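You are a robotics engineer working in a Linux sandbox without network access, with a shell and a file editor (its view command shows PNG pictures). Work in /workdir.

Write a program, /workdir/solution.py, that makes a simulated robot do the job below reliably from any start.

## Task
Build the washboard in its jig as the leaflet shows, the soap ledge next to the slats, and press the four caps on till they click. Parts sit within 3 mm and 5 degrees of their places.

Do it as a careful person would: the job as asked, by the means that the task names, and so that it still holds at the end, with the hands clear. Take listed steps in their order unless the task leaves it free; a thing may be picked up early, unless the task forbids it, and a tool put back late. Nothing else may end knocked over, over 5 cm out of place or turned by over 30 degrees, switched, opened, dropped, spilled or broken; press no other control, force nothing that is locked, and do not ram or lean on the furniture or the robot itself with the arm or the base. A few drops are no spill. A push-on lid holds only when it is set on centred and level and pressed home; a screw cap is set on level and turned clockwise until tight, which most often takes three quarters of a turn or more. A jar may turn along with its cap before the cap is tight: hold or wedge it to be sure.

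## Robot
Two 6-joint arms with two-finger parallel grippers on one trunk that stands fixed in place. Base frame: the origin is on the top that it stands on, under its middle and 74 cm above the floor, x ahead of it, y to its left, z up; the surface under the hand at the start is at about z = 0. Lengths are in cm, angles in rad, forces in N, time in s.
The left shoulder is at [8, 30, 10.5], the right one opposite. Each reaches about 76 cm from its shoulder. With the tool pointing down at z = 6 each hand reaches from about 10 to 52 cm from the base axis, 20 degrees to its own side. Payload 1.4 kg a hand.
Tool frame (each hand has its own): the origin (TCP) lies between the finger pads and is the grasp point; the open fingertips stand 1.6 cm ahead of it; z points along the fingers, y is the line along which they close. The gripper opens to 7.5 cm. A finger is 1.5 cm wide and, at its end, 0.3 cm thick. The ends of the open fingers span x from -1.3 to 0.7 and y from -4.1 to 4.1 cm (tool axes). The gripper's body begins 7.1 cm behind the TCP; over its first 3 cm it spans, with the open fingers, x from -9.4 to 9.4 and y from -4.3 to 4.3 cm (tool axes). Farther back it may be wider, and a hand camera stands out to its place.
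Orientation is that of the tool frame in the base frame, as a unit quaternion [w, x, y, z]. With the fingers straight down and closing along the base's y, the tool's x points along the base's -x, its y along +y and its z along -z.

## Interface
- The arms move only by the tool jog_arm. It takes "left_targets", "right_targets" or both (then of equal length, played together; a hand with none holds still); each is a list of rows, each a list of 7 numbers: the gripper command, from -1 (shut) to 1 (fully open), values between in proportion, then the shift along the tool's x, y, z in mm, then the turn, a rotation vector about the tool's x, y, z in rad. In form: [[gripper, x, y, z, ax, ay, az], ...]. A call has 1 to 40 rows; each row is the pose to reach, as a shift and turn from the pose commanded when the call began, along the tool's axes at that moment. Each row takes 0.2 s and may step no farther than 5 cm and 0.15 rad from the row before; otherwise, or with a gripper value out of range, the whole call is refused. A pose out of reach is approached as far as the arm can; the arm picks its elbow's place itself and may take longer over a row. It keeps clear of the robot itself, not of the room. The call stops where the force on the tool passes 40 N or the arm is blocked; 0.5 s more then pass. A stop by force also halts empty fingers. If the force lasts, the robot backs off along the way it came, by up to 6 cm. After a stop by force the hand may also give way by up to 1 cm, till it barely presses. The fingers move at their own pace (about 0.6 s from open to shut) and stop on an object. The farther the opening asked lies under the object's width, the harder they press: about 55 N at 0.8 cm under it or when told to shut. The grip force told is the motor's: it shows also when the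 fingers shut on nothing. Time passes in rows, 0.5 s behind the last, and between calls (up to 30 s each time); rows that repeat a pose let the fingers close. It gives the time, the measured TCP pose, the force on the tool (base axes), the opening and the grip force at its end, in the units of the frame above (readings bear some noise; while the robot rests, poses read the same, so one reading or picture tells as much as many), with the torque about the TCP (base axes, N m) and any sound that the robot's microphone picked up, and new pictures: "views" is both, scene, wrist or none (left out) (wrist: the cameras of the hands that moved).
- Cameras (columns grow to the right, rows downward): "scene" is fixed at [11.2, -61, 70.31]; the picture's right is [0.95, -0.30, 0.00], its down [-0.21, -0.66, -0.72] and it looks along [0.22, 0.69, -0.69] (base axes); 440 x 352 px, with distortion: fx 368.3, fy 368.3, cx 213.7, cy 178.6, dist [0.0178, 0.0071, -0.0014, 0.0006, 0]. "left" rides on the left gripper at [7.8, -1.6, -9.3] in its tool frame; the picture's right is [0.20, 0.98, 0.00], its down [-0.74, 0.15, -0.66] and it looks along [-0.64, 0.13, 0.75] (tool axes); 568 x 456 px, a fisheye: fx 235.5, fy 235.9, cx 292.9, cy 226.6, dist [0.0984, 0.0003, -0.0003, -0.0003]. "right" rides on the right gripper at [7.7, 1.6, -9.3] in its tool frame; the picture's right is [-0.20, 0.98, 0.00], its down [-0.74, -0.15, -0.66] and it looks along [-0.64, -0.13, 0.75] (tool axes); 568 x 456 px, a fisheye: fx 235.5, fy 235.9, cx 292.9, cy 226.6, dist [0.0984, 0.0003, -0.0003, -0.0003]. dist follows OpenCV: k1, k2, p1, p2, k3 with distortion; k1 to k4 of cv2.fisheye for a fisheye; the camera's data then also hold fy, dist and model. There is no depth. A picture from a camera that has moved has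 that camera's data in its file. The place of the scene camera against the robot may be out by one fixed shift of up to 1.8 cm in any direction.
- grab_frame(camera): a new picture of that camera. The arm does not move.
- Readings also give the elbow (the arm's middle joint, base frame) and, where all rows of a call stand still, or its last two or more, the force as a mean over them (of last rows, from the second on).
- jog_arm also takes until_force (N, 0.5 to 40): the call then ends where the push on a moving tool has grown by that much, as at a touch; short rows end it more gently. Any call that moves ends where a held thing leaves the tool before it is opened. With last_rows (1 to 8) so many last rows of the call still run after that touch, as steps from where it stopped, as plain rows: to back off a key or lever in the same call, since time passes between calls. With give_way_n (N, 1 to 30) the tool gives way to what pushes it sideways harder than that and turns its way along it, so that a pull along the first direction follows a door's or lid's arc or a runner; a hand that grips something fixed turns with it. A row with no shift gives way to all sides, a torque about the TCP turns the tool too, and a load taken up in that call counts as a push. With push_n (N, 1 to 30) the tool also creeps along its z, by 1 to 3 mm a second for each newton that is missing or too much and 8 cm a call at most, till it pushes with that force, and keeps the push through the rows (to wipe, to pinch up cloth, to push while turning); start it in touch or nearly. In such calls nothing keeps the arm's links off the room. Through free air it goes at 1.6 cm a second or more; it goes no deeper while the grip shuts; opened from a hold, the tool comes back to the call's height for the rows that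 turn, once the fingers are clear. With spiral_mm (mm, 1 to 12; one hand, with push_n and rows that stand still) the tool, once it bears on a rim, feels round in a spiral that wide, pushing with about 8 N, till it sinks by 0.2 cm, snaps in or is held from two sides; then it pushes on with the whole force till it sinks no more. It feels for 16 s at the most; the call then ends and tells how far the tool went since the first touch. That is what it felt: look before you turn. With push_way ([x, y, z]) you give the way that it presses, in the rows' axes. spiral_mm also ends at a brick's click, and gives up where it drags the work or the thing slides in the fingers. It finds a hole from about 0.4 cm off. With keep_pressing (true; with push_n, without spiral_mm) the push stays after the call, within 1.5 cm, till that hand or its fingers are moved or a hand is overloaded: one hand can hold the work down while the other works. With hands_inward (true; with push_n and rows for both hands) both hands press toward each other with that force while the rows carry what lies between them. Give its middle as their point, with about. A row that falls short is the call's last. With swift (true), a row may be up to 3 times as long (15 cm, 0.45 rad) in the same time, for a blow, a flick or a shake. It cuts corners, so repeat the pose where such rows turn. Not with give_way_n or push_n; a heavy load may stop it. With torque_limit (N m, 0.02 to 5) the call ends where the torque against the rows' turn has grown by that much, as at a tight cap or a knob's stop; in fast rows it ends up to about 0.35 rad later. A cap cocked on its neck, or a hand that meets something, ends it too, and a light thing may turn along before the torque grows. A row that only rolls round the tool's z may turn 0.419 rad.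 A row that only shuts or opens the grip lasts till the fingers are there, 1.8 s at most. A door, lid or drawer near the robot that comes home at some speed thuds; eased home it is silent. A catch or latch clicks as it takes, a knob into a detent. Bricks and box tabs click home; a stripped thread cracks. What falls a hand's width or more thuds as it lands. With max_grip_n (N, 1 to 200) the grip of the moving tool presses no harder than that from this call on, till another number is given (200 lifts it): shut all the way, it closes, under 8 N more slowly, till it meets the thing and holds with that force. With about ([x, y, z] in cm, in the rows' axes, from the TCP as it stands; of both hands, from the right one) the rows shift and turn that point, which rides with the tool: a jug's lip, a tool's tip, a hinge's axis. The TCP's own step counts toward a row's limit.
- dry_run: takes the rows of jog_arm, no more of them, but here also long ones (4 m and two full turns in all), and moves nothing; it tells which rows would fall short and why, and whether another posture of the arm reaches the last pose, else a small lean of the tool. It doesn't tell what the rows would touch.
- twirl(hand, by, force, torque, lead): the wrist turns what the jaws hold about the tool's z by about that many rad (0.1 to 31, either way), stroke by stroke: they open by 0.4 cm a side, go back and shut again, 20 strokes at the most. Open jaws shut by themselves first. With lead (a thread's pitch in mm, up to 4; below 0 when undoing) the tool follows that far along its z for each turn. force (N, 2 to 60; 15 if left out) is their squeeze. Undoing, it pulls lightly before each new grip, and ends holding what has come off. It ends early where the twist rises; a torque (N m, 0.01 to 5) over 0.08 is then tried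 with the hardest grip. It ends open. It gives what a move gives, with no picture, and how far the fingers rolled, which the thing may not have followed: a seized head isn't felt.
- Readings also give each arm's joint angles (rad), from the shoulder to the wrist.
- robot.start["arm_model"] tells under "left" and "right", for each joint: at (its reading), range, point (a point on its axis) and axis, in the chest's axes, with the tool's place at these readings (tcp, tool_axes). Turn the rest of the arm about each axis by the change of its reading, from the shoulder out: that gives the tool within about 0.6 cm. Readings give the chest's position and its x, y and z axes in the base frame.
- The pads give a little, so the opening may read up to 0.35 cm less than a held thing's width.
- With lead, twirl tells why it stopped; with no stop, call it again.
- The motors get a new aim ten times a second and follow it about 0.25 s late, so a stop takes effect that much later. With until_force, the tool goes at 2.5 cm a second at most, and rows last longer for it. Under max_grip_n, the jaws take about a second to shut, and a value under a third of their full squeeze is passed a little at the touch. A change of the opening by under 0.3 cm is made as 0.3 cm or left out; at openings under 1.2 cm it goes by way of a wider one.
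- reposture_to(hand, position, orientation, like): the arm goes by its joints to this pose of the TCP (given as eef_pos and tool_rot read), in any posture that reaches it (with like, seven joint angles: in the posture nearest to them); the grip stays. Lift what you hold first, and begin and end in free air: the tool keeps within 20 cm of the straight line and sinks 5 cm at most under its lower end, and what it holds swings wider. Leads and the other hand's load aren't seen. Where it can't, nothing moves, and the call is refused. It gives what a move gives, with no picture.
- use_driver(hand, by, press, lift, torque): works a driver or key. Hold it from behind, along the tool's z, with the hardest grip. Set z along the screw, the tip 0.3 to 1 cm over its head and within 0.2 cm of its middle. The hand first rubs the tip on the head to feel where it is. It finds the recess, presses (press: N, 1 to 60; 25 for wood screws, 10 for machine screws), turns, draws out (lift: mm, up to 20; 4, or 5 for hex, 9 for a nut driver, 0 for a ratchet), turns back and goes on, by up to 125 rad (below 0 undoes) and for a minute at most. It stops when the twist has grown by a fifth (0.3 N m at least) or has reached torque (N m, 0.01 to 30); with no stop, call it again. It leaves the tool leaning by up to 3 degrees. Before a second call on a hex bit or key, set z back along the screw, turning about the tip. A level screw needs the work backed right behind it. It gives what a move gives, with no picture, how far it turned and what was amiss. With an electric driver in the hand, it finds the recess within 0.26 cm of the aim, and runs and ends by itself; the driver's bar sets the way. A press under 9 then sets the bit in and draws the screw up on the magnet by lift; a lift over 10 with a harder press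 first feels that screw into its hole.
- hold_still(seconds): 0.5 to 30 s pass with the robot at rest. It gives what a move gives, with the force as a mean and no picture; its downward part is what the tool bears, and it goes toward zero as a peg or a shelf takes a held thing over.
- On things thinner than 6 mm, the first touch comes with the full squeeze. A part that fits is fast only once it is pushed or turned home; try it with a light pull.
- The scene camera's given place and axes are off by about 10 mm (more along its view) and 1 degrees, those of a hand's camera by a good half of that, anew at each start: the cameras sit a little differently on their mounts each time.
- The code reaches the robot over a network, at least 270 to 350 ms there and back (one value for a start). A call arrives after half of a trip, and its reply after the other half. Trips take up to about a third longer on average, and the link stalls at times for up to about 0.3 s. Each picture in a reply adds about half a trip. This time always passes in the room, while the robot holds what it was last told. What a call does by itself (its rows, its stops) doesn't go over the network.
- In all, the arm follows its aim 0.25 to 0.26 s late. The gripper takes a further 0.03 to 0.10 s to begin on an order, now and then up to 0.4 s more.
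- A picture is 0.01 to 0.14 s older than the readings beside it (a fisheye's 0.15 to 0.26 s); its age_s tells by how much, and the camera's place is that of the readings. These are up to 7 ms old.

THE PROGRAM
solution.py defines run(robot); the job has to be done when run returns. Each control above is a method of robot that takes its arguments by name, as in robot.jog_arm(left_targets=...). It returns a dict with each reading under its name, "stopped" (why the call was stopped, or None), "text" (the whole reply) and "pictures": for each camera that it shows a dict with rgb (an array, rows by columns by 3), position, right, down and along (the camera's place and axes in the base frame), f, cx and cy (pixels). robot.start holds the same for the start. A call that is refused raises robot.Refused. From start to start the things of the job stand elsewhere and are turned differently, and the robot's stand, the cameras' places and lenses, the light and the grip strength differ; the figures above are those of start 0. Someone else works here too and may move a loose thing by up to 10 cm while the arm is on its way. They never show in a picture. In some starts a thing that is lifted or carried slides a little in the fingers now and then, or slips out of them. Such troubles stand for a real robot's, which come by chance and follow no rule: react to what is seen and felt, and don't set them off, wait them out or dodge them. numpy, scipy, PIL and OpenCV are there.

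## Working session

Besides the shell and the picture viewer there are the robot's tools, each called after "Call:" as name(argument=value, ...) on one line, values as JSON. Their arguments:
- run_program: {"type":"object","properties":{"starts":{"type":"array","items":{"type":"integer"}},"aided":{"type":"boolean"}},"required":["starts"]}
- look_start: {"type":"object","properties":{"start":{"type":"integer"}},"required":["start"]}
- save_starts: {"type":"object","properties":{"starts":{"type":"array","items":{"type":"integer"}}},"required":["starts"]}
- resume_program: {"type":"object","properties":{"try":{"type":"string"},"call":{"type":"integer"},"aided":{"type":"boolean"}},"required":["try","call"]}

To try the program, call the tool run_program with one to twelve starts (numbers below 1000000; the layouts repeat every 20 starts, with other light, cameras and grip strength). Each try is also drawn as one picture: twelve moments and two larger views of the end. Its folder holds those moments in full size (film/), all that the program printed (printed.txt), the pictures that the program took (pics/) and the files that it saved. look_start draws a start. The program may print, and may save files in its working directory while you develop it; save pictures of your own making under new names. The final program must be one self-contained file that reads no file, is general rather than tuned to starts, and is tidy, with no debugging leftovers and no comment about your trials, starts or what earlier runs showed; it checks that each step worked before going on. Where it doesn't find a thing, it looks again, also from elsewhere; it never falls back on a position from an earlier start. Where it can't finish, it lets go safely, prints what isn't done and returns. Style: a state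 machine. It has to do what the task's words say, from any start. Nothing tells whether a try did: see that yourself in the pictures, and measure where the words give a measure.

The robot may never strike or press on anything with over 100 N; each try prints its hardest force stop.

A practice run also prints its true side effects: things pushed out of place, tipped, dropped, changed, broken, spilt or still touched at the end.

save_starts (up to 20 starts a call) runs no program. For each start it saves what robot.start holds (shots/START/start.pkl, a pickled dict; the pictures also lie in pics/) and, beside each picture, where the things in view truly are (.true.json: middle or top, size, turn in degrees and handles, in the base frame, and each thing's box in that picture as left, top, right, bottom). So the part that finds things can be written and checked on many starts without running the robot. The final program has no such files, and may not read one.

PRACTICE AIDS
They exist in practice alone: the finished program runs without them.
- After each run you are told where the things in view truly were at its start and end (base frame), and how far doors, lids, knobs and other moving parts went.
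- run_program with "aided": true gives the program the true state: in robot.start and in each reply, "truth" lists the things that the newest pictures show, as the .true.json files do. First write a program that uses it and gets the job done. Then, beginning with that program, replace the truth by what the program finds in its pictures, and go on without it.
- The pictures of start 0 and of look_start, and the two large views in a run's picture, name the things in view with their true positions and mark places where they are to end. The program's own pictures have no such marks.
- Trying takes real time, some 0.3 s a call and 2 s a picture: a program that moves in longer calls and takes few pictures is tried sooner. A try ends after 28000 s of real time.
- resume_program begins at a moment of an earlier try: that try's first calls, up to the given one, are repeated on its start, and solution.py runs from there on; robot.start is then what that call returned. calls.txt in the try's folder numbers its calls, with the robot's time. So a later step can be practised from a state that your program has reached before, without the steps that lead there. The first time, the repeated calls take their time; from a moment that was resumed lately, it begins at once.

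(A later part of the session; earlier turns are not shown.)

View /workdir/v/a.png

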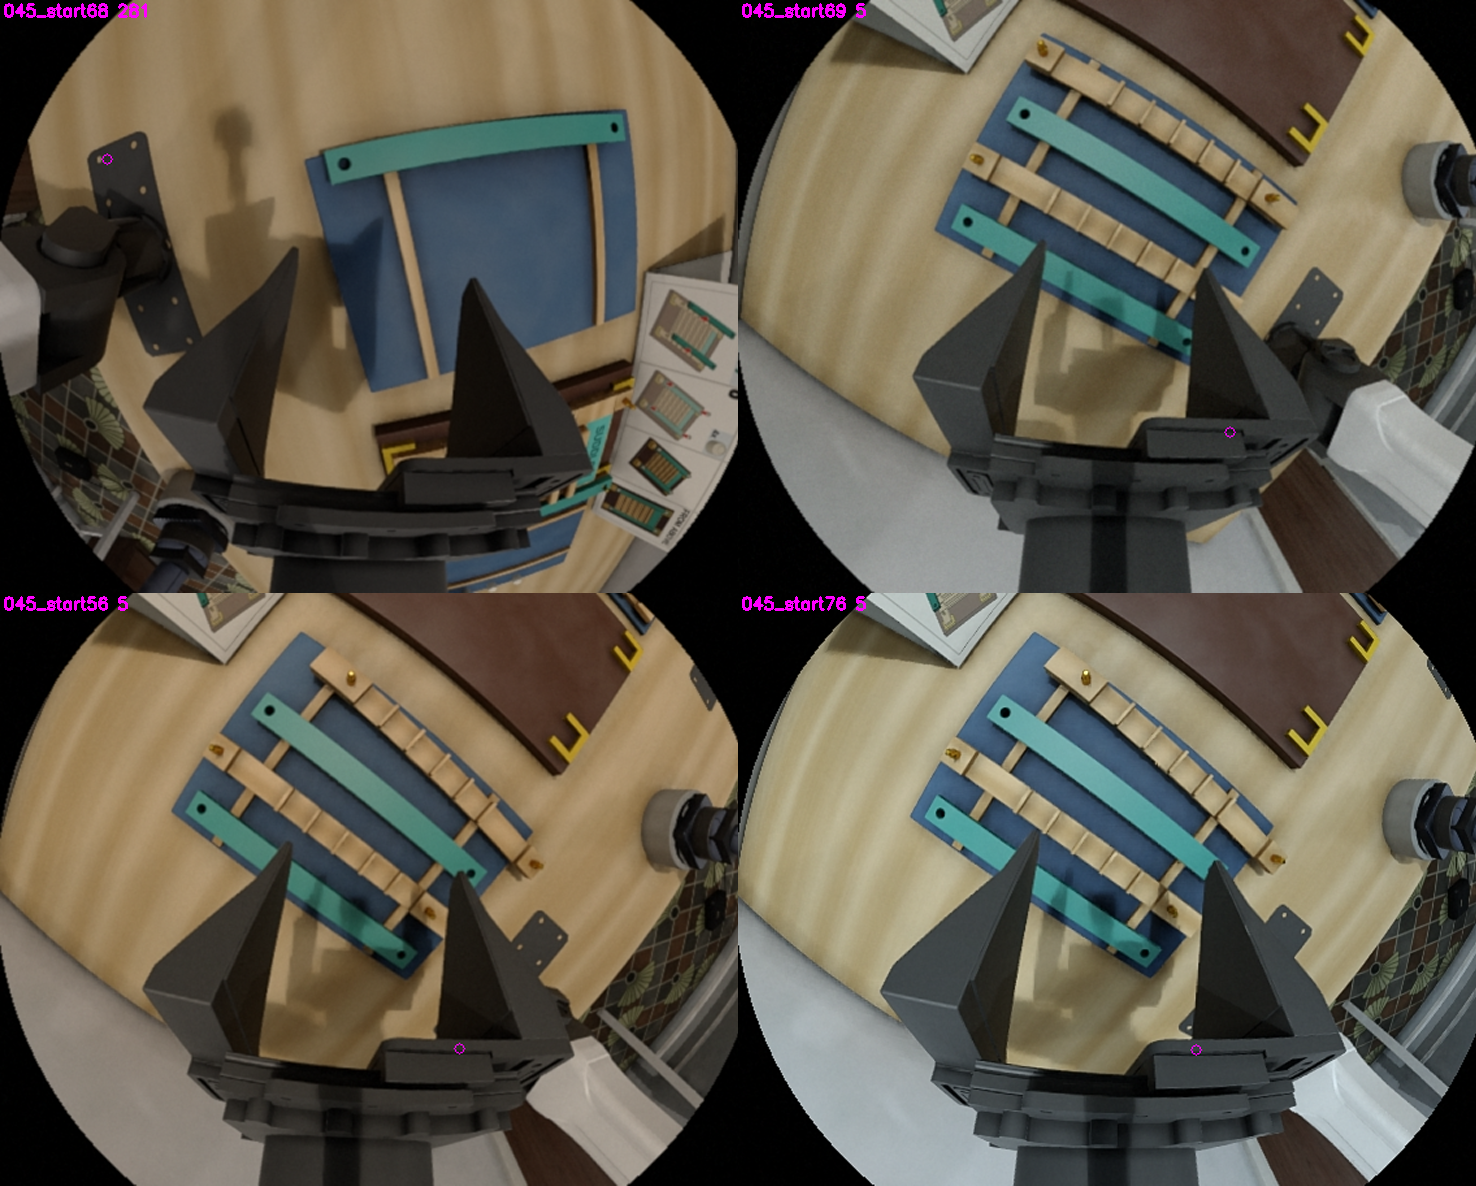

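```bash
cd /workdir && ls && wc -l src/*.py && cat src/p6.py
```

```text
__pycache__
a1.py
a2.py
a3.py
a4.py
ba.py
ba0.pkl
ba1.pkl
ba2.pkl
ba2.py
ba3.py
ba3_1.5.pkl
ba3_2.0.pkl
ba4.py
bag.pkl
bag.py
build.sh
ch.py
ci.py
crop.py
dev.py
devlib.py
devtail.py
dv.py
e1.py
e2.py
e3.py
e4.py
ed.py
fe.py
fg.py
fh.py
geo.py
ja.py
ja2.py
jj.py
kf.py
kg.py
kin.py
kk.py
kk2.py
lag.py
lg.sh
lo.sh
lw.py
mk.sh
mont.py
o1.txt
o2.txt
ov.py
pf.py
pics
pr.py
q1.py
q10.py
q11.py
q12.py
q13.py
q2.py
q3.py
q4.py
q5.py
q6.py
q7.py
q8.py
q9.py
rp.py
rq.py
rr.py
rs.sh
runs
set1.pkl
shots
sm.sh
solution.py
src
src_v1
src_v2
src_v3
src_v4
src_v5
src_v6
src_v7
st.py
start0
t1.py
t10.py
t11.py
t12.py
t13.py
t14.py
t15.py
t2.py
t3.py
t4.py
t5.py
t6.py
t7.py
t8.py
t9.py
v
viewlib.py
vis.py
wb.py
x0.py
x1.py
x2.py
x3.py
x4.py
x5.py
z1.py
z2.py
z3.py
zo.py
zz.py
  263 src/p1.py
  197 src/p2.py
   88 src/p3.py
  182 src/p4.py
  530 src/p5.py
  252 src/p6.py
  425 src/p7.py
 1937 total


# ---------------------------------------------------------------- planning

def handling(width, gap, y, tips, spots, best, turns, entry, drop, thickness, tabs):
    """How a kind of part is handled.

    The fingers span the width and come down about y with the gap to spare. Their tips end at one of the heights,
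    preferably the first, and at one of the spots along the part, preferably near best. The part fits its seat in
    so many turns, first meets it from the height entry, and is let go from the height drop. If it has tumbled, it
    is taken by its thickness, at one of the tabs along it.
    """
    return SimpleNamespace(**locals())


HANDLING = {
    'stile': handling(2.4, 1.4, 0, (0.25, 0.9), (-13, -10.6, -6.2, -3.2, -0.2, 2.8, 5.8, 12.8), -5, 1, 0.8, 0,
                      0.65, (8, 9.5)),
    'name board': handling(1.1, 1, -2, (1,), np.arange(-4.5, 4.6, 1.5), -1.5, 1, 0.8, 0, 0.7, (-7.7, 7.7)),
    'slat': handling(1.2, 0.9, 0, (1,), np.arange(-4.5, 4.6, 1.5), -1.5, 2, 0.8, 0, 0.7, (-7.7, 7.7)),
    'strip': handling(2.4, 1.4, 0, (0.25,), np.arange(-10, 12, 3), -4, 2, 1.7, 0.6, 0.85, (-8, -4, 0, 4, 8)),
    'cap': handling(1.8, 1.4, 0, (-0.4,), (0,), 0, 24, 0.8, 0, 1.8, (0,)),
}
PITCHES = np.array([-20, -10, 0, 8, 16, 24, 30]) * DEG
RELEASE_GAP, TIGHT_GAP = 0.7, 0.4
EASY_COST = 2.2
TRAVEL_MARGIN, TRAVEL_HEIGHT, WARY_HEIGHT = 1.8, 5.4, 8.5
HANDOVER, ROOMY_PLACE = np.array([27, 0]), np.array([32, 22])


def vantage(world, arm, points):
    """The reachable pose of the tool that shows the points best."""
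    middle = points.mean(0)
    inward = (arm.chain.points[0] - middle) * (1, 1, 0)
    inward /= np.linalg.norm(inward)
    yaw, pitch, lean, back, height = grid(np.arange(-180, 180, 22.5) * DEG, np.array([-25, -10, 5]) * DEG,
                                          np.array([0, 12, 24]) * DEG, np.arange(-4, 25, 4), np.arange(12, 33, 4))
    leaning = step(lean[:, None] * np.r_[0, 0, 0, np.cross(inward, (0, 0, 1))])
    tools = leaning @ pose(yaw=yaw) @ pose(pitch=-pitch) @ DOWN
    cameras = middle + back[:, None] * inward + height[:, None] * (0, 0, 1)
    tools[:, :3, 3] = cameras - tools[:, :3, :3] @ arm.eye[:3, 3]
    hand = apply(tools, hand_points(FULL_OPENING)[::6])
    fit = (hand[..., 2].min(1) > WARY_HEIGHT + 0.5) & (hand[..., 0].max(1) < 48) & (hand[..., 0].min(1) > 12)
    tools, cameras = tools[fit], cameras[fit]
    sight = cameras[:, None] - points
    distance = np.linalg.norm(sight, axis=2)
    worth = arm.sees(tools, points).mean(1) ** 4 * (sight[..., 2] / distance ** 1.5).mean(1)
    angles, slack = arm.chain.solve(tools)
    worth *= (slack > 0.12) / (1 + 0.05 * np.abs(angles - arm.chain.solve(arm.read)[0]).sum(1))
    for best in np.argsort(-worth)[:np.count_nonzero(worth)]:
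        if clearance(world.lying(), tools[best], hand_points(FULL_OPENING), 2.1) > 2:
            return tools[best]
    raise Trouble('no view of the place')


def parking(world, arm):
    """Where an arm waits: far out to its own side, but clear of the wall."""
    left = 32 if world.jig.pose is None else min(37, world.jig.pose[1, 3] + WALL_Y - 10)
    return pose(26, left if arm.name == 'left' else -37, 14) @ DOWN


def patch(x, y, half_length, half_width):
    """Points spread over a rectangle on the table."""
    return np.c_[tuple(grid(x + half_length * np.linspace(-1, 1, 7), y + half_width * np.linspace(-1, 1, 7), [1.]))]


def route(world, arm, target):
    """Stops that take the tool to the target over all that is in the way: as low as will do, or as high as can be.

    The margin allows for a load that slides down in the fingers.
    """
    start, points, ways = arm.tool, hand_points(arm.opening), []
    if arm.load:
        points = np.vstack([points, apply(arm.load.pose, arm.load.shape.outline)])
    far = np.abs(apply(start, points) - apply(target, points))[:, :2].max() > 3
    lowest = 0 if not far else WARY_HEIGHT if world.missing() and not arm.load else TRAVEL_HEIGHT
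    for level in np.arange(min(start[2, 3], target[2, 3]), 24, 0.5):
        stops = [raised(end, max(0, level - end[2, 3])) for end in (start, target)]
        if ways and arm.shortfall(stops) > 3:
            break
        rows = arm.line(*stops, pace=0.5)
        room = clearance(world.lying(), rows, points, 2).min()
        stops = [stop for stop, end in zip(stops, (start, target)) if stop[2, 3] > end[2, 3] + 0.05] + [target]
        if room > TRAVEL_MARGIN and apply(rows, points)[..., 2].min() > lowest:
            return stops
        ways.append((room, level, stops))
    room, _, stops = max(ways)
    if room < 0.4:
        raise Trouble('there is no free way')
    return stops


def symmetries(kind):
    turns = HANDLING[kind].turns
    return pose(yaw=np.arange(turns) * 2 * np.pi / turns)


@functools.cache
def grips(kind):
    """The poses that the tool may take on a part, in the part's axes, and what each costs."""
    how = HANDLING[kind]
    spot, tip, flip, pitch = grid(how.spots, how.tips, (0, np.pi)[:2 if how.turns == 1 else 1], PITCHES)
    tips = pose(spot, how.y, tip + 0.6 * np.abs(np.sin(pitch)), yaw=flip)
    cost = 0.12 * np.abs(spot * np.cos(flip) - how.best) + (np.abs(pitch - 4 * DEG) / (25 * DEG)) ** 2
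    cost += (tip - how.tips[0]) * np.where(np.abs(spot) > 9, 2, 10)
    return tips @ pose(pitch=-pitch) @ DOWN @ pose(x=-0.1, z=-FINGER_TIP), cost


def room_for(world, tools, body, gap):
    """How far the hand stays from other things at each pose, with the fingers open by the gap about the body."""
    return clearance(world.lying(body), tools, hand_points(body.width + gap), 0.5)


def roomiest_opening(world, tool, body):
    """The opening that leaves the fingers most room between the body and its neighbours."""
    gaps = np.linspace(HANDLING[body.kind].gap, TIGHT_GAP, 6)
    room = [min(gap / 2, 0.3, room_for(world, raised(tool, 0.1), body, gap)) + 0.1 * gap for gap in gaps]
    return body.width + gaps[np.argmax(room)]


def stance_cost(world, arm, tools, body, gap):
    """What it costs to have the tool at each pose, about the body; infinite if out of reach or in collision.

    Poses in which the arm has had trouble cost more.
    """
    shape, tools = tools.shape[:-2], tools.reshape(-1, 4, 4)
    slack = np.minimum(arm.slack(tools), arm.slack(raised(tools, 2.5)) + 0.04)
    cost, fit = np.full(len(tools), np.inf), np.flatnonzero(slack > 0.1)
    tight, wide = (room_for(world, tools[fit], body, size) for size in (TIGHT_GAP, gap))
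    crowding = 10 * np.maximum(0.3 - tight, 0) + 3 * np.maximum(np.minimum(tight, 0.3) - wide, 0)
    cost[fit] = np.where(tight > 0, 0.12 / (slack[fit] - 0.05) + crowding, np.inf)
    for mishap in arm.mishaps:
        cost += np.exp(-np.square(diff(mishap, tools) * np.repeat([0.3, 5], 3)).sum(1))
    return cost.reshape(shape)


def cheapest(world, body, starts, goals, options, costs, purpose):
    """The cheapest plan for one hand to grip at one of the starts and let go at one of the goals, or None.

    The plan holds the grip in the body's axes, and the poses in which the body is taken and let go.
    """
    if not len(goals):
        return None
    picks, places, plans = starts[:, None] @ options, goals[:, None] @ options, []
    for arm in [body.holder] if body.holder else world.arms:
        picking = 0 * costs[None] if body.holder else stance_cost(world, arm, picks, body, HANDLING[body.kind].gap)
        placing = stance_cost(world, arm, places, body, RELEASE_GAP)
        total = costs + picking[:, None] + placing + 0.3 * np.abs(wrap(heading(picks)[:, None] - heading(places)))
        total += 0.01 * np.linalg.norm((goals - body.place)[:, None, :2, 3], axis=2) * (purpose != 'seat')
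        start, goal, option = np.unravel_index(total.argmin(), total.shape)
        shift = places[goal, option] @ inv(picks[start, option])
        plans.append(SimpleNamespace(arm=arm, body=body, purpose=purpose, cost=total.min(), origin=body.place,
                                     end=shift @ body.place, grip=inv(body.place) @ picks[start, option]))
    best = min(plans, key=lambda plan: plan.cost)
    return best if np.isfinite(best.cost) else None


def plan_transfer(world, body, start, goal, purpose):
    turns = symmetries(body.kind)
    return cheapest(world, body, start @ turns, goal @ turns, *grips(body.kind), purpose)


def free_spots(world, body, near, yaw, count):
    """Poses in which the body would lie level and free on a fixture or the table, nearest to the place first."""
    (length, width, _), turns = body.shape.high, [0] if body.kind == 'cap' else np.arange(-90, 90, 15) * DEG
    x, y, turn = grid(np.arange(16., 47), np.arange(-42., 43), turns)
    order = np.argsort(np.hypot(x - near[0], y - near[1]) + 20 * np.abs(turn))
    spots = pose(x, y, yaw=yaw + turn)[order]
    along = np.linspace(-length - 1.2, length + 1.2, int(2 * length / 0.6) + 5)
    across = np.linspace(-width - 1.2, width + 1.2, 7)
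    underside = np.where(np.abs(along) < KEEL + 0.5, body.shape.low[2], 0)[:, None]
    relief = from_above(np.dstack(np.mgrid[-4:68:CELL, -60:60:CELL]), world.lying(body))[0]
    cells = (apply(spots, np.c_[tuple(grid(along, across, [0]))])[..., :2] - (-4, -60)) / CELL
    cells = tuple(cells.round().astype(int).reshape(len(spots), len(along), len(across), 2).transpose(3, 0, 1, 2))
    level = (cv2.dilate(relief, np.ones((3, 3)))[cells] - underside).max((1, 2))
    borne = (relief[cells] - underside > level[:, None, None] - 0.05)[..., np.abs(across) < width + 0.3].all(2)
    ends = [borne[:, (side * along > 0.3 * length) & (side * along < length - 0.2)].any(1) for side in (-1, 1)]
    spots[:, 2, 3] = level + SKIN * (level + body.shape.low[2] > 0.3)
    free = np.flatnonzero(ends[0] & ends[1] & (level + body.shape.low[2] < PLATE_TOP))
    first = np.unique(np.c_[x // 3, y // 3, turn][order][free], axis=0, return_index=True)[1]
    return spots[free[np.sort(first)[:count]]]


def plan_relay(world, body, goal, dearest):
    """A plan to set the body down where it can be gripped afresh and taken to the goal for less than dearest."""
    halfway = heading(body.pose) + wrap(heading(goal) - heading(body.pose)) / 2
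    best, least = None, np.inf
    for spot in free_spots(world, body, HANDOVER, halfway, 10):
        for way_round in [spot, spot @ HALF_TURN][:2 if HANDLING[body.kind].turns == 1 else 1]:
            onward = plan_transfer(world, body, way_round, goal, 'seat')
            plan = onward and onward.cost < dearest and plan_transfer(world, body, body.pose, way_round, 'relay')
            if plan and plan.cost + onward.cost < least:
                best, least = plan, plan.cost + onward.cost
    return best


def plan_tipping(world, cap):
    """A plan to take a tumbled cap to where the hand has room, turning it so far towards upright that it falls on.

    If the hand can't lean enough where the cap lies, the cap is taken there as it is.
    """
    axis, yaws = cap.pose[:3, 2], np.arange(24) * 15 * DEG
    ways, needed = (yaws, 80 * DEG) if axis[2] < -0.7 else (np.arctan2(axis[1:2], axis[:1]), 60 * DEG)
    spots = free_spots(world, cap, ROOMY_PLACE * (1, np.sign(cap.pose[1, 3])), 0, 6)
    starts = pose(*cap.pose[:3, 3], yaw=ways)
    for turn in (needed, 0):
        flip, lean = grid((0, np.pi), turn / 2 + np.arange(-30, 31, 5) * DEG)
        options = pose(pitch=lean) @ pose(yaw=flip) @ DOWN @ pose(x=-0.1, z=0.3 - FINGER_TIP)
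        goals = raised(spots[:, None] @ pose(yaw=yaws[::2]) @ pose(pitch=-turn), 0.55).reshape(-1, 4, 4)
        plan = cheapest(world, cap, starts, goals, options, 3 * (lean - turn / 2) ** 2, 'tip')
        if plan:
            return plan
    return None


def plan_rolling(world, body):
    """A plan to take a tumbled long part by its upper edge, and roll it till it falls towards upright."""
    how, shape, side = HANDLING[body.kind], body.shape, np.sign(body.pose[2, 1])
    turn = pose(roll=side * 46 * DEG)
    lift = shape.low[2] - apply(turn, shape.points)[:, 2].min() + 0.2
    goals = raised(free_spots(world, body, body.pose[:2, 3], course(body.pose), 40) @ turn, lift)
    tab, flip, pitch = grid(how.tabs, (0, np.pi), PITCHES)
    tips = pose(tab, side * (shape.high[1] - 1.1), how.thickness / 2, roll=-side * np.pi / 2) @ pose(yaw=flip)
    options = tips @ pose(pitch=-pitch) @ DOWN @ pose(x=0.2, z=-FINGER_TIP)
    return cheapest(world, body, body.pose[None], goals, options, (pitch / (25 * DEG)) ** 2, 'tip')


def place_to_set_down(world, body, origin):
    """A free place for the held body nearby, or else the one from which it was taken."""
    spots = free_spots(world, body, body.place[:2, 3], course(body.place), 40 * (world.jig.pose is not None))
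    goals = (spots[:, None] @ pose(yaw=np.arange(24 if body.kind == 'cap' else 1) * 15 * DEG)).reshape(-1, 4, 4)
    plan = cheapest(world, body, body.place[None], goals, inv(body.pose)[None], np.zeros(1), 'relay')
    return plan.end if plan else origin


def plan_step(world, bodies, goal):
    """The next move towards having one of the bodies at the goal, or None.

    A stile that has to be turned round goes first, while the jig is still free to lay it down on.
    """
    upright = [body for body in bodies if not body.tumbled]
    direct = [plan_transfer(world, body, body.pose, goal, 'seat') for body in upright]
    best = min(filter(None, direct), key=lambda plan: plan.cost, default=None)
    if world.laden(bodies[0]):
        return best
    cost = best.cost if best else np.inf
    detours = [(body, np.inf) for body, plan in zip(upright, direct) if not plan and body.kind == 'stile']
    if cost > EASY_COST:
        detours += [(body, cost - 0.7) for body in sorted(upright, key=lambda body: body.pose[0, 3])[:2]]
    plans = (plan_relay(world, body, goal, dearest) for body, dearest in detours)
    tips = ((plan_tipping if body.kind == 'cap' else plan_rolling)(world, body) for body in bodies if body.tumbled)
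    return next(filter(None, itertools.chain(plans, [best], tips)), None)
```

```bash
cd /workdir && sed -n 1,330p src/p7.py
```

```text
# ---------------------------------------------------------------- the leaflet

def leaflet_steps():
    """The parts in the leaflet's order, each with its pose in the jig and the points where it is borne."""
    sides = (('right', -STILE_Y), ('left', STILE_Y))
    rows = [(f'the {side} stile', 'stile', pose(0, y, PLATE_TOP), []) for side, y in sides]
    across = [('the name board', 'name board', NAME_X)] + [(f'slat {n}', 'slat', x) for n, x in enumerate(SLAT_X, 1)]
    rows += [(name, kind, pose(x, 0, NOTCH_FLOOR, yaw=-np.pi / 2), [(x, y) for _, y in sides])
             for name, kind, x in across]
    rows += [(f'the {side} strip', 'strip', pose(np.mean(STUD_X), y, STILE_TOP), [(x, y) for x in STUD_X])
             for side, y in sides]
    rows += [(f'the {end} {side} cap', 'cap', pose(x, y, STRIP_TOP + CAP_HALF), [(x, y)])
             for side, y in sides[::-1] for end, x in zip(('far', 'near'), STUD_X[::-1])]
    return [SimpleNamespace(name=name, kind=kind, local=local, contacts=contacts, body=None, tries=0, misses=0)
            for name, kind, local, contacts in rows]


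def facing(kind, goal, frame):
    """The goal, turned to that one of the part's equal ways round which is nearest to the frame."""
    turn, period = heading(inv(goal) @ frame), 2 * np.pi / HANDLING[kind].turns
    return goal @ pose(yaw=turn if kind == 'cap' else period * np.round(turn / period))


def misfit(kind, frame, goal):
    """How far the corners of a part's underside lie from where the goal wants them, in the goal's axes."""
    shape = SHAPES[kind]
    corners = box(both(shape.high[0]), both(shape.high[1]), [shape.low[2]])
    return apply(inv(facing(kind, goal, frame)) @ frame, corners) - corners


def rosette(count, radius):
    """Level offsets that swing through their middle again and again, each time in another direction."""
    phase = np.arange(count) * np.pi / 4
    return radius * np.sin(phase)[:, None] * np.c_[np.cos(0.3 * phase), np.sin(0.3 * phase), 0 * phase]


# ---------------------------------------------------------------- the state machine

SWEEP = [(x, y, 11, 10) for y in (0, -16, 16, -32, 32, -48, 44) for x in (40, 22)]
AROUND = [((0, 0), (18, 9)), ((-8, 0), (14, 11)), ((8, 0), (14, 11)), ((0, -8), (16, 9)), ((0, 8), (16, 9)),
          ((0, -16), (14, 9)), ((0, 16), (14, 9))]
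GRIP_SPREAD = np.array([0.07, 0.03, 0.07, 0.008, 0.015, 0.006])
RELEASE_SPREAD = np.array([0.12, 0.12, 0.2, 0.03, 0.015, 0.01])
NUDGE = np.array([0.5, 0.5, 0.2, 0.02, 0.02, 0.05])
SLIDE = np.array([0.5, 0.02, 0.4, 0.005, 0.1, 0.005])
SEARCH_RADII = (0.2, 0.35, 0.5)
SEAT_TOLERANCE = 0.42
FULL_PRESS = 26
MISSES_PER_GRIP, MOST_TRIES = 6, 12


class Builder:
    """Each state is a method that returns the next one, or raises Trouble."""

    def __init__(self, robot):
        self.robot, self.world, self.steps = robot, World(robot), leaflet_steps()
        self.step, self.plan, self.arm, self.level = self.steps[0], None, self.world.arms[0], PLATE_TOP
        self.tour = [(arm, body) for arm, board in zip(self.world.arms, self.world.bodies[1:3])
                     for body in (self.world.jig, board)]

    def advance(self, state):
        try:
            return state()
        except (Trouble, self.robot.Refused, ValueError) as trouble:
            print(f'{self.step.name}, {state.__name__}: {trouble}')
            self.step.tries += 1
            self.arm.mishaps.append(self.arm.tool)
            if state == self.give_up:
                return None
            return self.recover if self.step.tries < MOST_TRIES + 3 else self.give_up

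    def undone(self):
        return [step for step in self.steps if not step.body]

    def use(self, arm):
        """Gets the other arm out of the way."""
        for self.arm in self.world.arms:
            place = parking(self.world, self.arm)
            if self.arm is not arm and np.linalg.norm((self.arm.tool - place)[:3, 3]) > 3:
                self.arm.opening = FULL_OPENING
                self.arm.move(*route(self.world, self.arm, place))
        self.arm = arm or self.arm

    def look(self):
        """Looks with the working arm. If the jig is gone, it is searched for at once."""
        view = self.world.look(self.arm)
        if self.world.jig.pose is None:
            search(self.world, view)
        return view

    def scan(self, arm, x, y, half_length, half_width):
        """Looks at a part of the bench, and there for whatever is missing."""
        self.use(arm)
        arm.opening = FULL_OPENING
        arm.move(*route(self.world, arm, vantage(self.world, arm, patch(x, y, half_length, half_width))))
        view = self.world.look(arm)
        search(self.world, view)
        return view

    def seat(self):
        """Where the step's part is to lie, given how the stiles lie, or for a cap the strips."""
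        jig, step = self.world.jig.pose, self.step
        if jig is None:
            raise Trouble('the jig is not where it was')
        if not step.contacts:
            return jig @ step.local
        points, shifts = np.c_[step.contacts, np.zeros(len(step.contacts))], []
        bases = [other.body for other in self.steps if other.kind == ('strip' if step.kind == 'cap' else 'stile')]
        for point in points:
            base = bases[int(point[1] > 0)]
            shifts.append(apply(inv(jig) @ base.pose @ inv(base.seat), point + (0, 0, step.local[2, 3]))[0] - point)
        span = points[-1] - points[0]
        turn = np.cross(span, shifts[-1] - shifts[0])[2] / (span @ span + 1e-9)
        return jig @ pose(*np.mean(shifts, 0)[:2]) @ step.local @ pose(yaw=turn)

    def sits(self, body):
        return np.abs(misfit(body.kind, body.place, self.seat())).max() < SEAT_TOLERANCE

    def built_in(self, body):
        """Whether the step needs no more doing. Sight doesn't tell that of a cap."""
        return body.kind != 'cap' and self.sits(body)

    def goal(self):
        """Where the part in hand is to lie."""
        plan = self.plan
        return facing(plan.body.kind, self.seat(), plan.end) if plan.purpose == 'seat' else plan.end

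    def heights(self):
        """From how far over its goal the part in hand may touch, and from how far it is let go."""
        how = HANDLING[self.plan.body.kind]
        return (how.entry, how.drop) if self.plan.purpose == 'seat' else (0.2, 0)

    def holding_at(self, height):
        """The pose of the tool that has the part in hand so high over its goal."""
        return raised(self.goal(), height) @ inv(self.plan.body.pose)

    def offset(self):
        return misfit(self.plan.body.kind, self.plan.body.place, self.goal())

    def survey(self):
        """Shows the jig to each arm, so that its errors are known against it, and then the board on its side."""
        world = self.world
        if world.jig.pose is None:
            return self.find
        if not self.tour:
            return self.choose
        arm, body = self.tour.pop(0)
        if body is not world.jig:
            self.scan(arm, *expected_place(world, body), 17, 14)
        elif not arm.errors.any():
            self.scan(arm, *body.pose[:2, 3], 17, 12)
        return self.survey

    def find(self):
        """Takes one more look for a missing thing: first about the place where it is expected, then all over."""
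        world = self.world
        places = {body: [(*expected_place(world, body) + offset, *size) for offset, size in AROUND] + SWEEP
                  for body in world.missing() if expected_place(world, body) is not None}
        body = min(places, key=lambda body: body.searches // NEAR_SEARCHES)
        if body.searches >= len(places[body]):
            print(f'No {body.kind} is to be found.')
            return self.give_up
        place = places[body][body.searches]
        for other in places:
            other.searches += places[other] == places[body]
        self.scan(world.arms[int(place[1] < -2)], *place)
        return self.survey

    def choose(self):
        """Takes up the leaflet's next step, and plans a move towards it. A part that lies on the jig goes first."""
        world = self.world
        if not self.undone():
            return self.finish
        step, self.plan = self.undone()[0], None
        self.step = step
        if step.tries >= MOST_TRIES:
            return self.give_up
        if step.local[2, 3] > self.level:
            return self.inspect
        if step.misses >= MISSES_PER_GRIP and step.kind in ('slat', 'strip'):
            return self.suspect
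        if any(body.searches < NEAR_SEARCHES and expected_place(world, body) is not None for body in world.missing()):
            return self.find
        spare = [body for body in world.known() if body.kind == step.kind and body.seat is None]
        on_jig = [body for body in spare if overlap(body, world.jig)]
        for body in on_jig:
            if self.built_in(body):
                return self.tick_off(body)
        if not spare:
            return self.find
        self.plan = plan_step(world, on_jig or spare, raised(self.seat(), HANDLING[step.kind].drop))
        if self.plan:
            return self.examine
        for body in on_jig or spare:
            world.lose(body)
        raise Trouble('no part can be gripped as it seems to lie')

    def inspect(self):
        """Looks over a finished layer before the next one covers it. A part that isn't there is to do again."""
        world = self.world
        view = self.scan(self.arm, *world.jig.pose[:2, 3], 17, 12)
        for step in self.steps:
            if step.local[2, 3] == self.level and not borne_out(world, view, step.body, 0.3):
                world.lose(step.body)
                step.body.seat = step.body = None
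        self.level = self.step.local[2, 3]
        return self.survey

    def suspect(self):
        """Looks closely at the stiles under a part that doesn't go in. One that was knocked askew is to do again."""
        world, self.step.misses, self.level = self.world, 0, NOTCH_FLOOR
        for side in {int(y > 0) for _, y in self.step.contacts}:
            stile = self.steps[side].body
            view = self.scan(world.arms[1 - side], *apply(stile.pose, (STUD_X[0], 0, 0))[0, :2], 6, 4)
            if canted(world, view, stile):
                stile.seat = self.steps[side].body = None
        return self.survey

    def lies_as_planned(self, view):
        """Whether the part to be gripped is still where the plan has it. If it is gone, the view is searched."""
        world, body = self.world, self.plan.body
        if body.pose is not None and body.match.support < CHANCE:
            world.lose(body)
        if body.pose is None:
            search(world, view)
            return False
        return np.abs(misfit(body.kind, body.pose, self.plan.origin)).max() < 1

    def examine(self):
        """Looks closely at how the part lies. The stance of a cap or a tumbled part shows only from above."""
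        world, arm, body = self.world, self.plan.arm, self.plan.body
        self.use(arm)
        arm.opening, overhead = FULL_OPENING, body.kind == 'cap' or body.tumbled
        spine = apply(body.pose, np.outer([-1, 0, 1], (body.shape.high[0], 0, 0)))
        tool = vantage(world, arm, spine) if overhead else drawn_up(body.pose @ self.plan.grip, 4)
        arm.move(*route(world, arm, tool))
        body.jump = level_axes(body.pose) * NUDGE
        view = self.look()
        if body.pose is not None:
            reconsider(world, view, body)
        if self.lies_as_planned(view) and not self.built_in(body):
            return self.hover if overhead else self.reach
        self.step.tries += 1
        return self.survey

    def hover(self):
        self.arm.move(*route(self.world, self.arm, drawn_up(self.plan.body.pose @ self.plan.grip, 4)))
        return self.reach

    def reach(self):
        """Brings the open fingers about the part, looking on the way down."""
        world, arm, body, grip = self.world, self.arm, self.plan.body, self.plan.grip
        arm.opening = roomiest_opening(world, body.pose @ grip, body)
        for height in (2, 0, 0):
            arm.move(drawn_up(body.pose @ grip, height), pace=0.3, settle=True)
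            if not self.lies_as_planned(self.look()):
                raise Trouble('the part is not where it was')
            miss = np.abs(diff(arm.tool, body.pose @ grip)[:3]).max()
            if miss < 0.12:
                break
        if miss > 0.6:
            raise Trouble('the fingers do not get about the part')
        return self.grip

    def grip(self):
        """Shuts the fingers, which squares the part between them. A cap that is on its stud is never lifted."""
        arm, body = self.arm, self.plan.body
        off = diff(self.plan.grip, inv(body.pose) @ arm.tool) * (1, 0, 1, 0, 1, 0)
        on_stud = body.kind == 'cap' and self.sits(body)
        arm.grip(0)
        if not arm.holds(body):
            self.world.lose(body)
            raise Trouble('the fingers missed the part')
        arm.heard = ''
        self.world.put(body, inv(self.plan.grip @ step(off)), GRIP_SPREAD, SLIDE, arm)
        return self.press if on_stud else self.align if self.world.laden(body) else self.carry

    def carry(self):
        """Lifts the part and takes it over its goal."""
        arm = self.arm
        arm.move(raised(arm.tool, 1.5), pace=0.3)
        self.look()
        arm.move(*route(self.world, arm, self.holding_at(self.heights()[0] + 1.5)), pace=0.7, settle=True)
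        self.look()
        return self.align

    def align(self):
        """Brings the part to just over where it first touches."""
        for _ in range(2):
            self.arm.move(self.holding_at(self.heights()[0] + 0.45), pace=0.3, settle=True)
            self.look()
            miss = np.abs(self.offset()[:, :2]).max()
            if miss < 0.15:
                break
        if miss > 0.8 and self.plan.purpose == 'seat':
            raise Trouble('the part does not get over its seat')
        return self.lower

    def lower(self):
        """Lowers the part slowly, shaking it and moving it to and fro, which lets it find its seat."""
        arm, step = self.arm, self.step
        entry, drop = self.heights()
        seeking = np.arange(entry + 0.2, max(drop - 0.2, 0.05), -0.02)
        shifts = np.outer(np.r_[seeking, np.linspace(seeking[-1], drop - 0.25, 5), [drop - 0.25] * 4], (0, 0, 1))
        if self.plan.purpose == 'seat':
            splay = arm.read[:3, :3] @ arm.give[:3]
            shifts[:len(seeking)] += rosette(len(seeking), SEARCH_RADII[step.misses % len(SEARCH_RADII)])
            shifts[:len(seeking), :2] += np.outer(np.clip(seeking - entry, -0.6, 0), splay[:2] / splay[2])
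        rows = pose(*shifts.T) @ arm.aim(self.holding_at(0))
        arm.play(arm.shaken(rows, np.r_[[0.6] * (len(rows) - 2), 0, 0]))
        self.look()
        if self.plan.purpose != 'seat':
            return self.release
        offset = self.offset()
        down, beside = offset[:, 2].max() < drop + SEAT_TOLERANCE, np.linalg.norm(offset[:, :2].mean(0)) > CAP_RADIUS
        if step.kind == 'cap' and (SNAP in arm.heard or (down and not beside)):
            return self.press
        if step.kind != 'cap' and down:
            return self.release
        step.misses += 1
        if step.misses % MISSES_PER_GRIP == 0:
            raise Trouble('the part does not go in')
        if step.kind == 'cap':
            self.rejudge_depth(offset[:, 2].mean() - entry)
        return self.align

    def rejudge_depth(self, excess):
        """A cap that seems to rest too high on top of its stud is farther from the camera than it seemed."""
```

```bash
cd /workdir && sed -n 330,430p src/p7.py; cat src/p4.py
```

```text
        """A cap that seems to rest too high on top of its stud is farther from the camera than it seemed."""
        arm, cap = self.arm, self.plan.body
        sight = (cap.pose - arm.eye)[:3, 3]
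        if abs(excess) < 0.35:
            cap.pose = pose(*0.8 * excess * sight / max(-arm.tool[2, :3] @ sight, 5)) @ cap.pose

    def press(self):
        """Presses the cap ever harder till it has clicked."""
        arm, rest, give, force = self.arm, self.arm.command, self.arm.give, 0
        while SNAP not in arm.heard and force < FULL_PRESS:
            arm.play(arm.shaken(rest @ step(np.outer(force + np.array([1, 2, 2, 2, 2, 2]), give)), np.full(6, 0.6)))
            force += 2
        arm.play(rest @ step(np.outer(np.linspace(force, -0.4, 8), give)))
        if SNAP not in arm.heard and not self.is_fast():
            raise Trouble('the cap did not click')
        return self.release

    def is_fast(self):
        """Whether the cap stays on its stud under a light pull."""
        self.arm.move(self.holding_at(1.2), pace=0.3, settle=True)
        self.look()
        fast = self.offset()[:, 2].max() < 0.5
        if fast:
            self.arm.move(self.holding_at(0), pace=0.3, settle=True)
        return fast

    def release(self):
        """Lets go and draws the hand up. Slanted fingers first back off level, so that they don't lift the part."""
        world, arm, body = self.world, self.arm, self.plan.body
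        world.put(body, self.goal() if self.heights()[1] else body.place, RELEASE_SPREAD, NUDGE)
        arm.grip(arm.width + RELEASE_GAP)
        back = pose(*(drawn_up(arm.tool, 1.8) - arm.tool)[:2, 3]) @ arm.tool
        arm.move(back, drawn_up(back, 2.5), pace=0.3)
        arm.opening = FULL_OPENING
        arm.move(raised(arm.tool, 2))
        return self.check

    def check(self):
        """Looks where the part has come to lie, and ticks off the step if that is its seat. A cap has clicked."""
        world, body = self.world, self.plan.body
        if self.plan.purpose == 'seat' and body.kind == 'cap':
            return self.tick_off(body)
        if self.plan.purpose == 'tip':
            world.lose(body)
        view = world.look(self.arm)
        search(world, view)
        if self.plan.purpose != 'seat':
            self.step.tries += 1
            return self.survey
        if body.pose is not None and not borne_out(world, view, body, NEAR_MISS):
            world.lose(body)
        if body.pose is None or not self.sits(body):
            raise Trouble('the part does not sit')
        return self.tick_off(body)

    def tick_off(self, body):
        self.step.body, body.seat = body, facing(body.kind, self.step.local, inv(self.world.jig.pose) @ body.pose)
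        return self.survey

    def recover(self):
        """Gets the hand clear after trouble. A part that is still held is laid down, to be gripped afresh."""
        world, arm, body = self.world, self.arm, self.arm.load
        if body and not arm.holds(body):
            world.lose(body)
        elif body and self.plan.purpose == 'seat' and (SNAP in arm.heard if body.kind == 'cap' else world.laden(body)):
            return self.release
        if arm.elbow < ELBOW_STRAIGHT:
            arm.bend_elbow()
        if arm.load:
            self.plan.purpose, self.plan.end = 'relay', place_to_set_down(world, body, self.plan.origin)
            return self.carry
        arm.grip(max(arm.opening, arm.width + RELEASE_GAP if arm.opening == 0 else 0))
        arm.move(drawn_up(arm.tool, np.clip(WARY_HEIGHT + FINGER_TIP - arm.tool[2, 3], 0.1, 6)), pace=0.5)
        return self.survey

    def finish(self):
        self.use(None)
        print('The washboard is built.')

    def give_up(self):
        """Tells what is left to do, lowers what the hand still holds onto what lies under it, and parks the arms."""
        print('Not done:', ', '.join(step.name for step in self.undone()))
        arm, body = self.arm, self.arm.load
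        if body:
            arm.move(raised(arm.tool, (resting(self.world, body, body.place) - body.place)[2, 3]), pace=0.3)
            self.world.put(body, body.place, RELEASE_SPREAD)
            arm.grip(arm.width + RELEASE_GAP)
            arm.move(drawn_up(arm.tool, 3), pace=0.3)
        self.use(None)


def run(robot):
    builder = Builder(robot)
    state = builder.survey
    while state:
        state = builder.advance(state)


# ---------------------------------------------------------------- moving an arm

ROW_SHIFT, ROW_TURN = 3.0, 0.11
DITHER = np.array([6, 13, 13, 11, 10, 12]) * 1e-3
STIFFNESS = np.array([80, 80, 80, 10, 10, 10]) * 100.
MOST_LAG = np.repeat([0.5, 0.015], 3)
SNAP = 'snap'


class Trouble(Exception):
    """A step did not go as planned."""


def camera_pose(picture):
    return framed(picture['position'], Rotation.from_matrix(np.c_[picture['right'], picture['down'], picture['along']]))


def between(start, end, shares, turn=None):
    """Poses on the straight way between two poses, turning about the vertical by the given angle."""
    turn = wrap(heading(end) - heading(start)) if turn is None else turn
    first, last = np.eye(4), np.eye(4)
    first[:3, :3], last[:3, :3] = start[:3, :3], end[:3, :3]
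    rest = diff(first, pose(yaw=-turn) @ last)
    poses = pose(yaw=shares * turn) @ first @ step(shares[:, None] * rest)
    poses[:, :3, 3] = start[:3, 3] + shares[:, None] * (end - start)[:3, 3]
    return poses


class Arm:
    """One arm: its readings, the pose last commanded, and the estimate of where its hand truly is."""

    def __init__(self, robot, name, first_slot):
        self.robot, self.name, self.heard, self.load, self.mishaps = robot, name, '', None, []
        self.chain = Chain(robot.start['arm_model'][name], np.array(robot.start['chest position']))
        self.take(robot.start)
        self.lens = Lens(robot.start['pictures'][name])
        self.eye = self.stated_eye = inv(self.read) @ camera_pose(robot.start['pictures'][name])
        self.command = self.last_look = self.read
        self.lag, self.opening, self.errors = np.eye(4), FULL_OPENING, np.zeros(len(ARM_ERRORS))
        self.error_slot = first_slot + np.arange(len(ARM_ERRORS))
        self.eye_slot = first_slot + len(ARM_ERRORS) + np.arange(6)

    def take(self, reply):
        w, x, y, z = reply[self.name + '_tool_rot']
        self.read = framed(reply[self.name + '_eef_pos'], Rotation.from_quat([x, y, z, w]))
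        self.width, self.elbow = reply[self.name + '_width'], reply[self.name + '_joint angles'][3]
        self.heard += reply.get('heard') or ''

    def memory(self, read):
        """How much of the wobble seen in the last picture still holds at this reading."""
        moved = np.linalg.norm(diff(self.last_look, read) * (1, 1, 1, 20, 20, 20))
        return 1.0 if moved < 0.02 else 0.96 * np.exp(-moved / 30)

    def error(self, read):
        basis = self.chain.error_basis(read)
        basis[:, -6:] *= self.memory(read)
        return step(basis @ self.errors)

    @property
    def tool(self):
        return self.read @ self.error(self.read)

    @property
    def give(self):
        """The twist by which the command must lead the soft arm for each N with which it presses straight down."""
        jacobian = self.chain.forward(self.chain.solve(self.read)[0])[1][0]
        return jacobian / STIFFNESS @ jacobian[:3].T @ -self.read[2, :3]

    def aim(self, tool):
        """The command that brings the tool to the true pose."""
        return tool @ inv(self.error(tool @ inv(self.error(tool)))) @ inv(self.lag)

    def holds(self, body):
        return -0.4 < self.width - body.width < 0.25

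    def play(self, poses):
        """Commands the poses, one to a row."""
        while len(poses):
            twists = diff(self.command, poses[:40])
            count = max(1, int(np.cumprod(np.linalg.norm(twists[:, 3:], axis=1) < 1.6).sum()))
            grip = 2 * self.opening / FULL_OPENING - 1
            rows = [[float(grip), *(twist * (10, 10, 10, 1, 1, 1)).tolist()] for twist in twists[:count]]
            reply = self.robot.jog_arm(**{self.name + '_targets': rows})
            self.take(reply)
            if reply['stopped']:
                self.command = self.read @ inv(self.lag)
                raise Trouble(reply['stopped'])
            self.command, poses = poses[count - 1], poses[count:]
            if self.load and not self.holds(self.load):
                raise Trouble('the part has left the fingers')

    def line(self, start, end, pace=1.0):
        """Rows from one pose to another that start and end gently: straight if the arm can, else by its joints."""
        chain, samples = self.chain, np.linspace(0, 1, 21)
        first, last = chain.nearest(np.array([start, end]))
        swing = (last - first)[0] * chain.axes[0, 2] - (last - first)[5] * chain.roll_sense
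        turn = swing + wrap(heading(end) - heading(start) - swing)
        straight = chain.solve(between(start, end, samples, turn))[1].min() > JOINT_MARGIN

        def path(shares):
            if straight:
                return between(start, end, shares, turn)
            return chain.forward(first + shares[:, None] * (last - first))[0]

        poses = path(samples)
        strides = np.linalg.norm(diff(poses[:-1], poses[1:]).reshape(-1, 2, 3), axis=2) / (ROW_SHIFT, ROW_TURN)
        speed = np.convolve(np.ones(int(len(strides) * strides.max() / pace) + 2), np.ones(3))[:-1]
        return path(np.cumsum(speed) / speed.sum())

    def shortfall(self, poses):
        """How far the arm would at worst stay from the poses."""
        poses = np.array(poses)
        misses = diff(self.chain.forward(self.chain.nearest(poses))[0], poses)
        return np.linalg.norm(misses * np.repeat([1, 10], 3), axis=1).max()

    def slack(self, tools):
        """How far the joints stay from their limits with the tool at each of the true poses."""
        return self.chain.solve(tools @ inv(self.lag @ self.error(self.read)))[1]

    def way(self, stops, pace=1.0):
        """Rows that take the tool through the true poses."""
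        aims = [self.command] + [self.aim(stop) for stop in stops]
        if self.shortfall(aims[1:]) > 7:
            raise Trouble('the place is out of reach')
        return np.concatenate([self.line(start, end, pace) for start, end in zip(aims, aims[1:])])

    def shaken(self, poses, strength):
        """The poses, kept within reach, with the joints rocked to and fro, which frees them of their friction."""
        rock = (strength * (-1.) ** np.arange(len(poses)))[:, None] * DITHER
        return self.chain.forward(self.chain.nearest(poses) + rock)[0]

    def move(self, *stops, pace=1.0, settle=False):
        """Moves through free air. With settle, the arm is shaken to rest on the last pose."""
        rows = self.way(stops, pace)
        strength = np.r_[np.linspace(1.1, 0.35, 10 if settle else 0), 0, 0]
        self.play(np.r_[rows, self.shaken(np.tile(rows[-1], (len(strength), 1, 1)), strength)])
        if settle:
            rest = diff(self.command @ self.lag, self.read)
            if np.linalg.norm(rest[:3]) > 1.2:
                raise Trouble('something is in the way')
            self.lag = step(np.clip(diff(np.eye(4), self.lag) + rest / 2, -MOST_LAG, MOST_LAG))

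    def bend_elbow(self):
        """Brings an elbow that was pushed past straight back to its usual side, drawing the hand up and in."""
        target = pose(*0.2 * (self.chain.points[0] - self.read[:3, 3])[:2], 5) @ self.read
        x, y, z, w = Rotation.from_matrix(target[:3, :3]).as_quat().tolist()
        like = np.insert(self.chain.nearest(target[None])[0], 2, 0).tolist()
        self.take(self.robot.reposture_to(hand=self.name, position=target[:3, 3].tolist(), orientation=[w, x, y, z],
                                          like=like))
        self.command = target

    def grip(self, opening):
        self.opening = opening
        self.play(np.tile(self.command, (3, 1, 1)))

    def picture(self):
        reply = self.robot.grab_frame(camera=self.name)
        picture = reply['pictures'][self.name]
        self.heard += reply.get('heard') or ''
        self.read = camera_pose(picture) @ inv(self.stated_eye)
        return SimpleNamespace(arm=self, image=balanced(picture['rgb']), read=self.read, width=self.width,
                               basis=self.chain.error_basis(self.read))

    def sees(self, tools, points):
        """Which of the points the camera shows past the open fingers, for each pose of the tool."""
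        local = apply(inv(tools @ self.eye), points)
        pixels = self.lens.project(local)
        columns, rows = (np.clip(pixels[..., i] / 4, 0, self.lens.size[i] // 4 - 1).astype(int) for i in (0, 1))
        return self.lens.shows(pixels, 12) & self.free_view[rows, columns]

    def free_view(self):
        rows, columns = np.indices(self.lens.size[::-1] // 4)
        rays = self.lens.rays(4. * np.c_[columns.ravel(), rows.ravel()])
        hand = [(shape, inv(self.eye) @ frame) for shape, frame in hand_items(FULL_OPENING)]
        return (cast(rays, hand, pose(z=-1e3))[1] < 0).reshape(rows.shape)


def hand_items(width):
    return [(FINGERS[side], pose(y=side * width / 2)) for side in (-1, 1)] + [(PALM, np.eye(4))]
```

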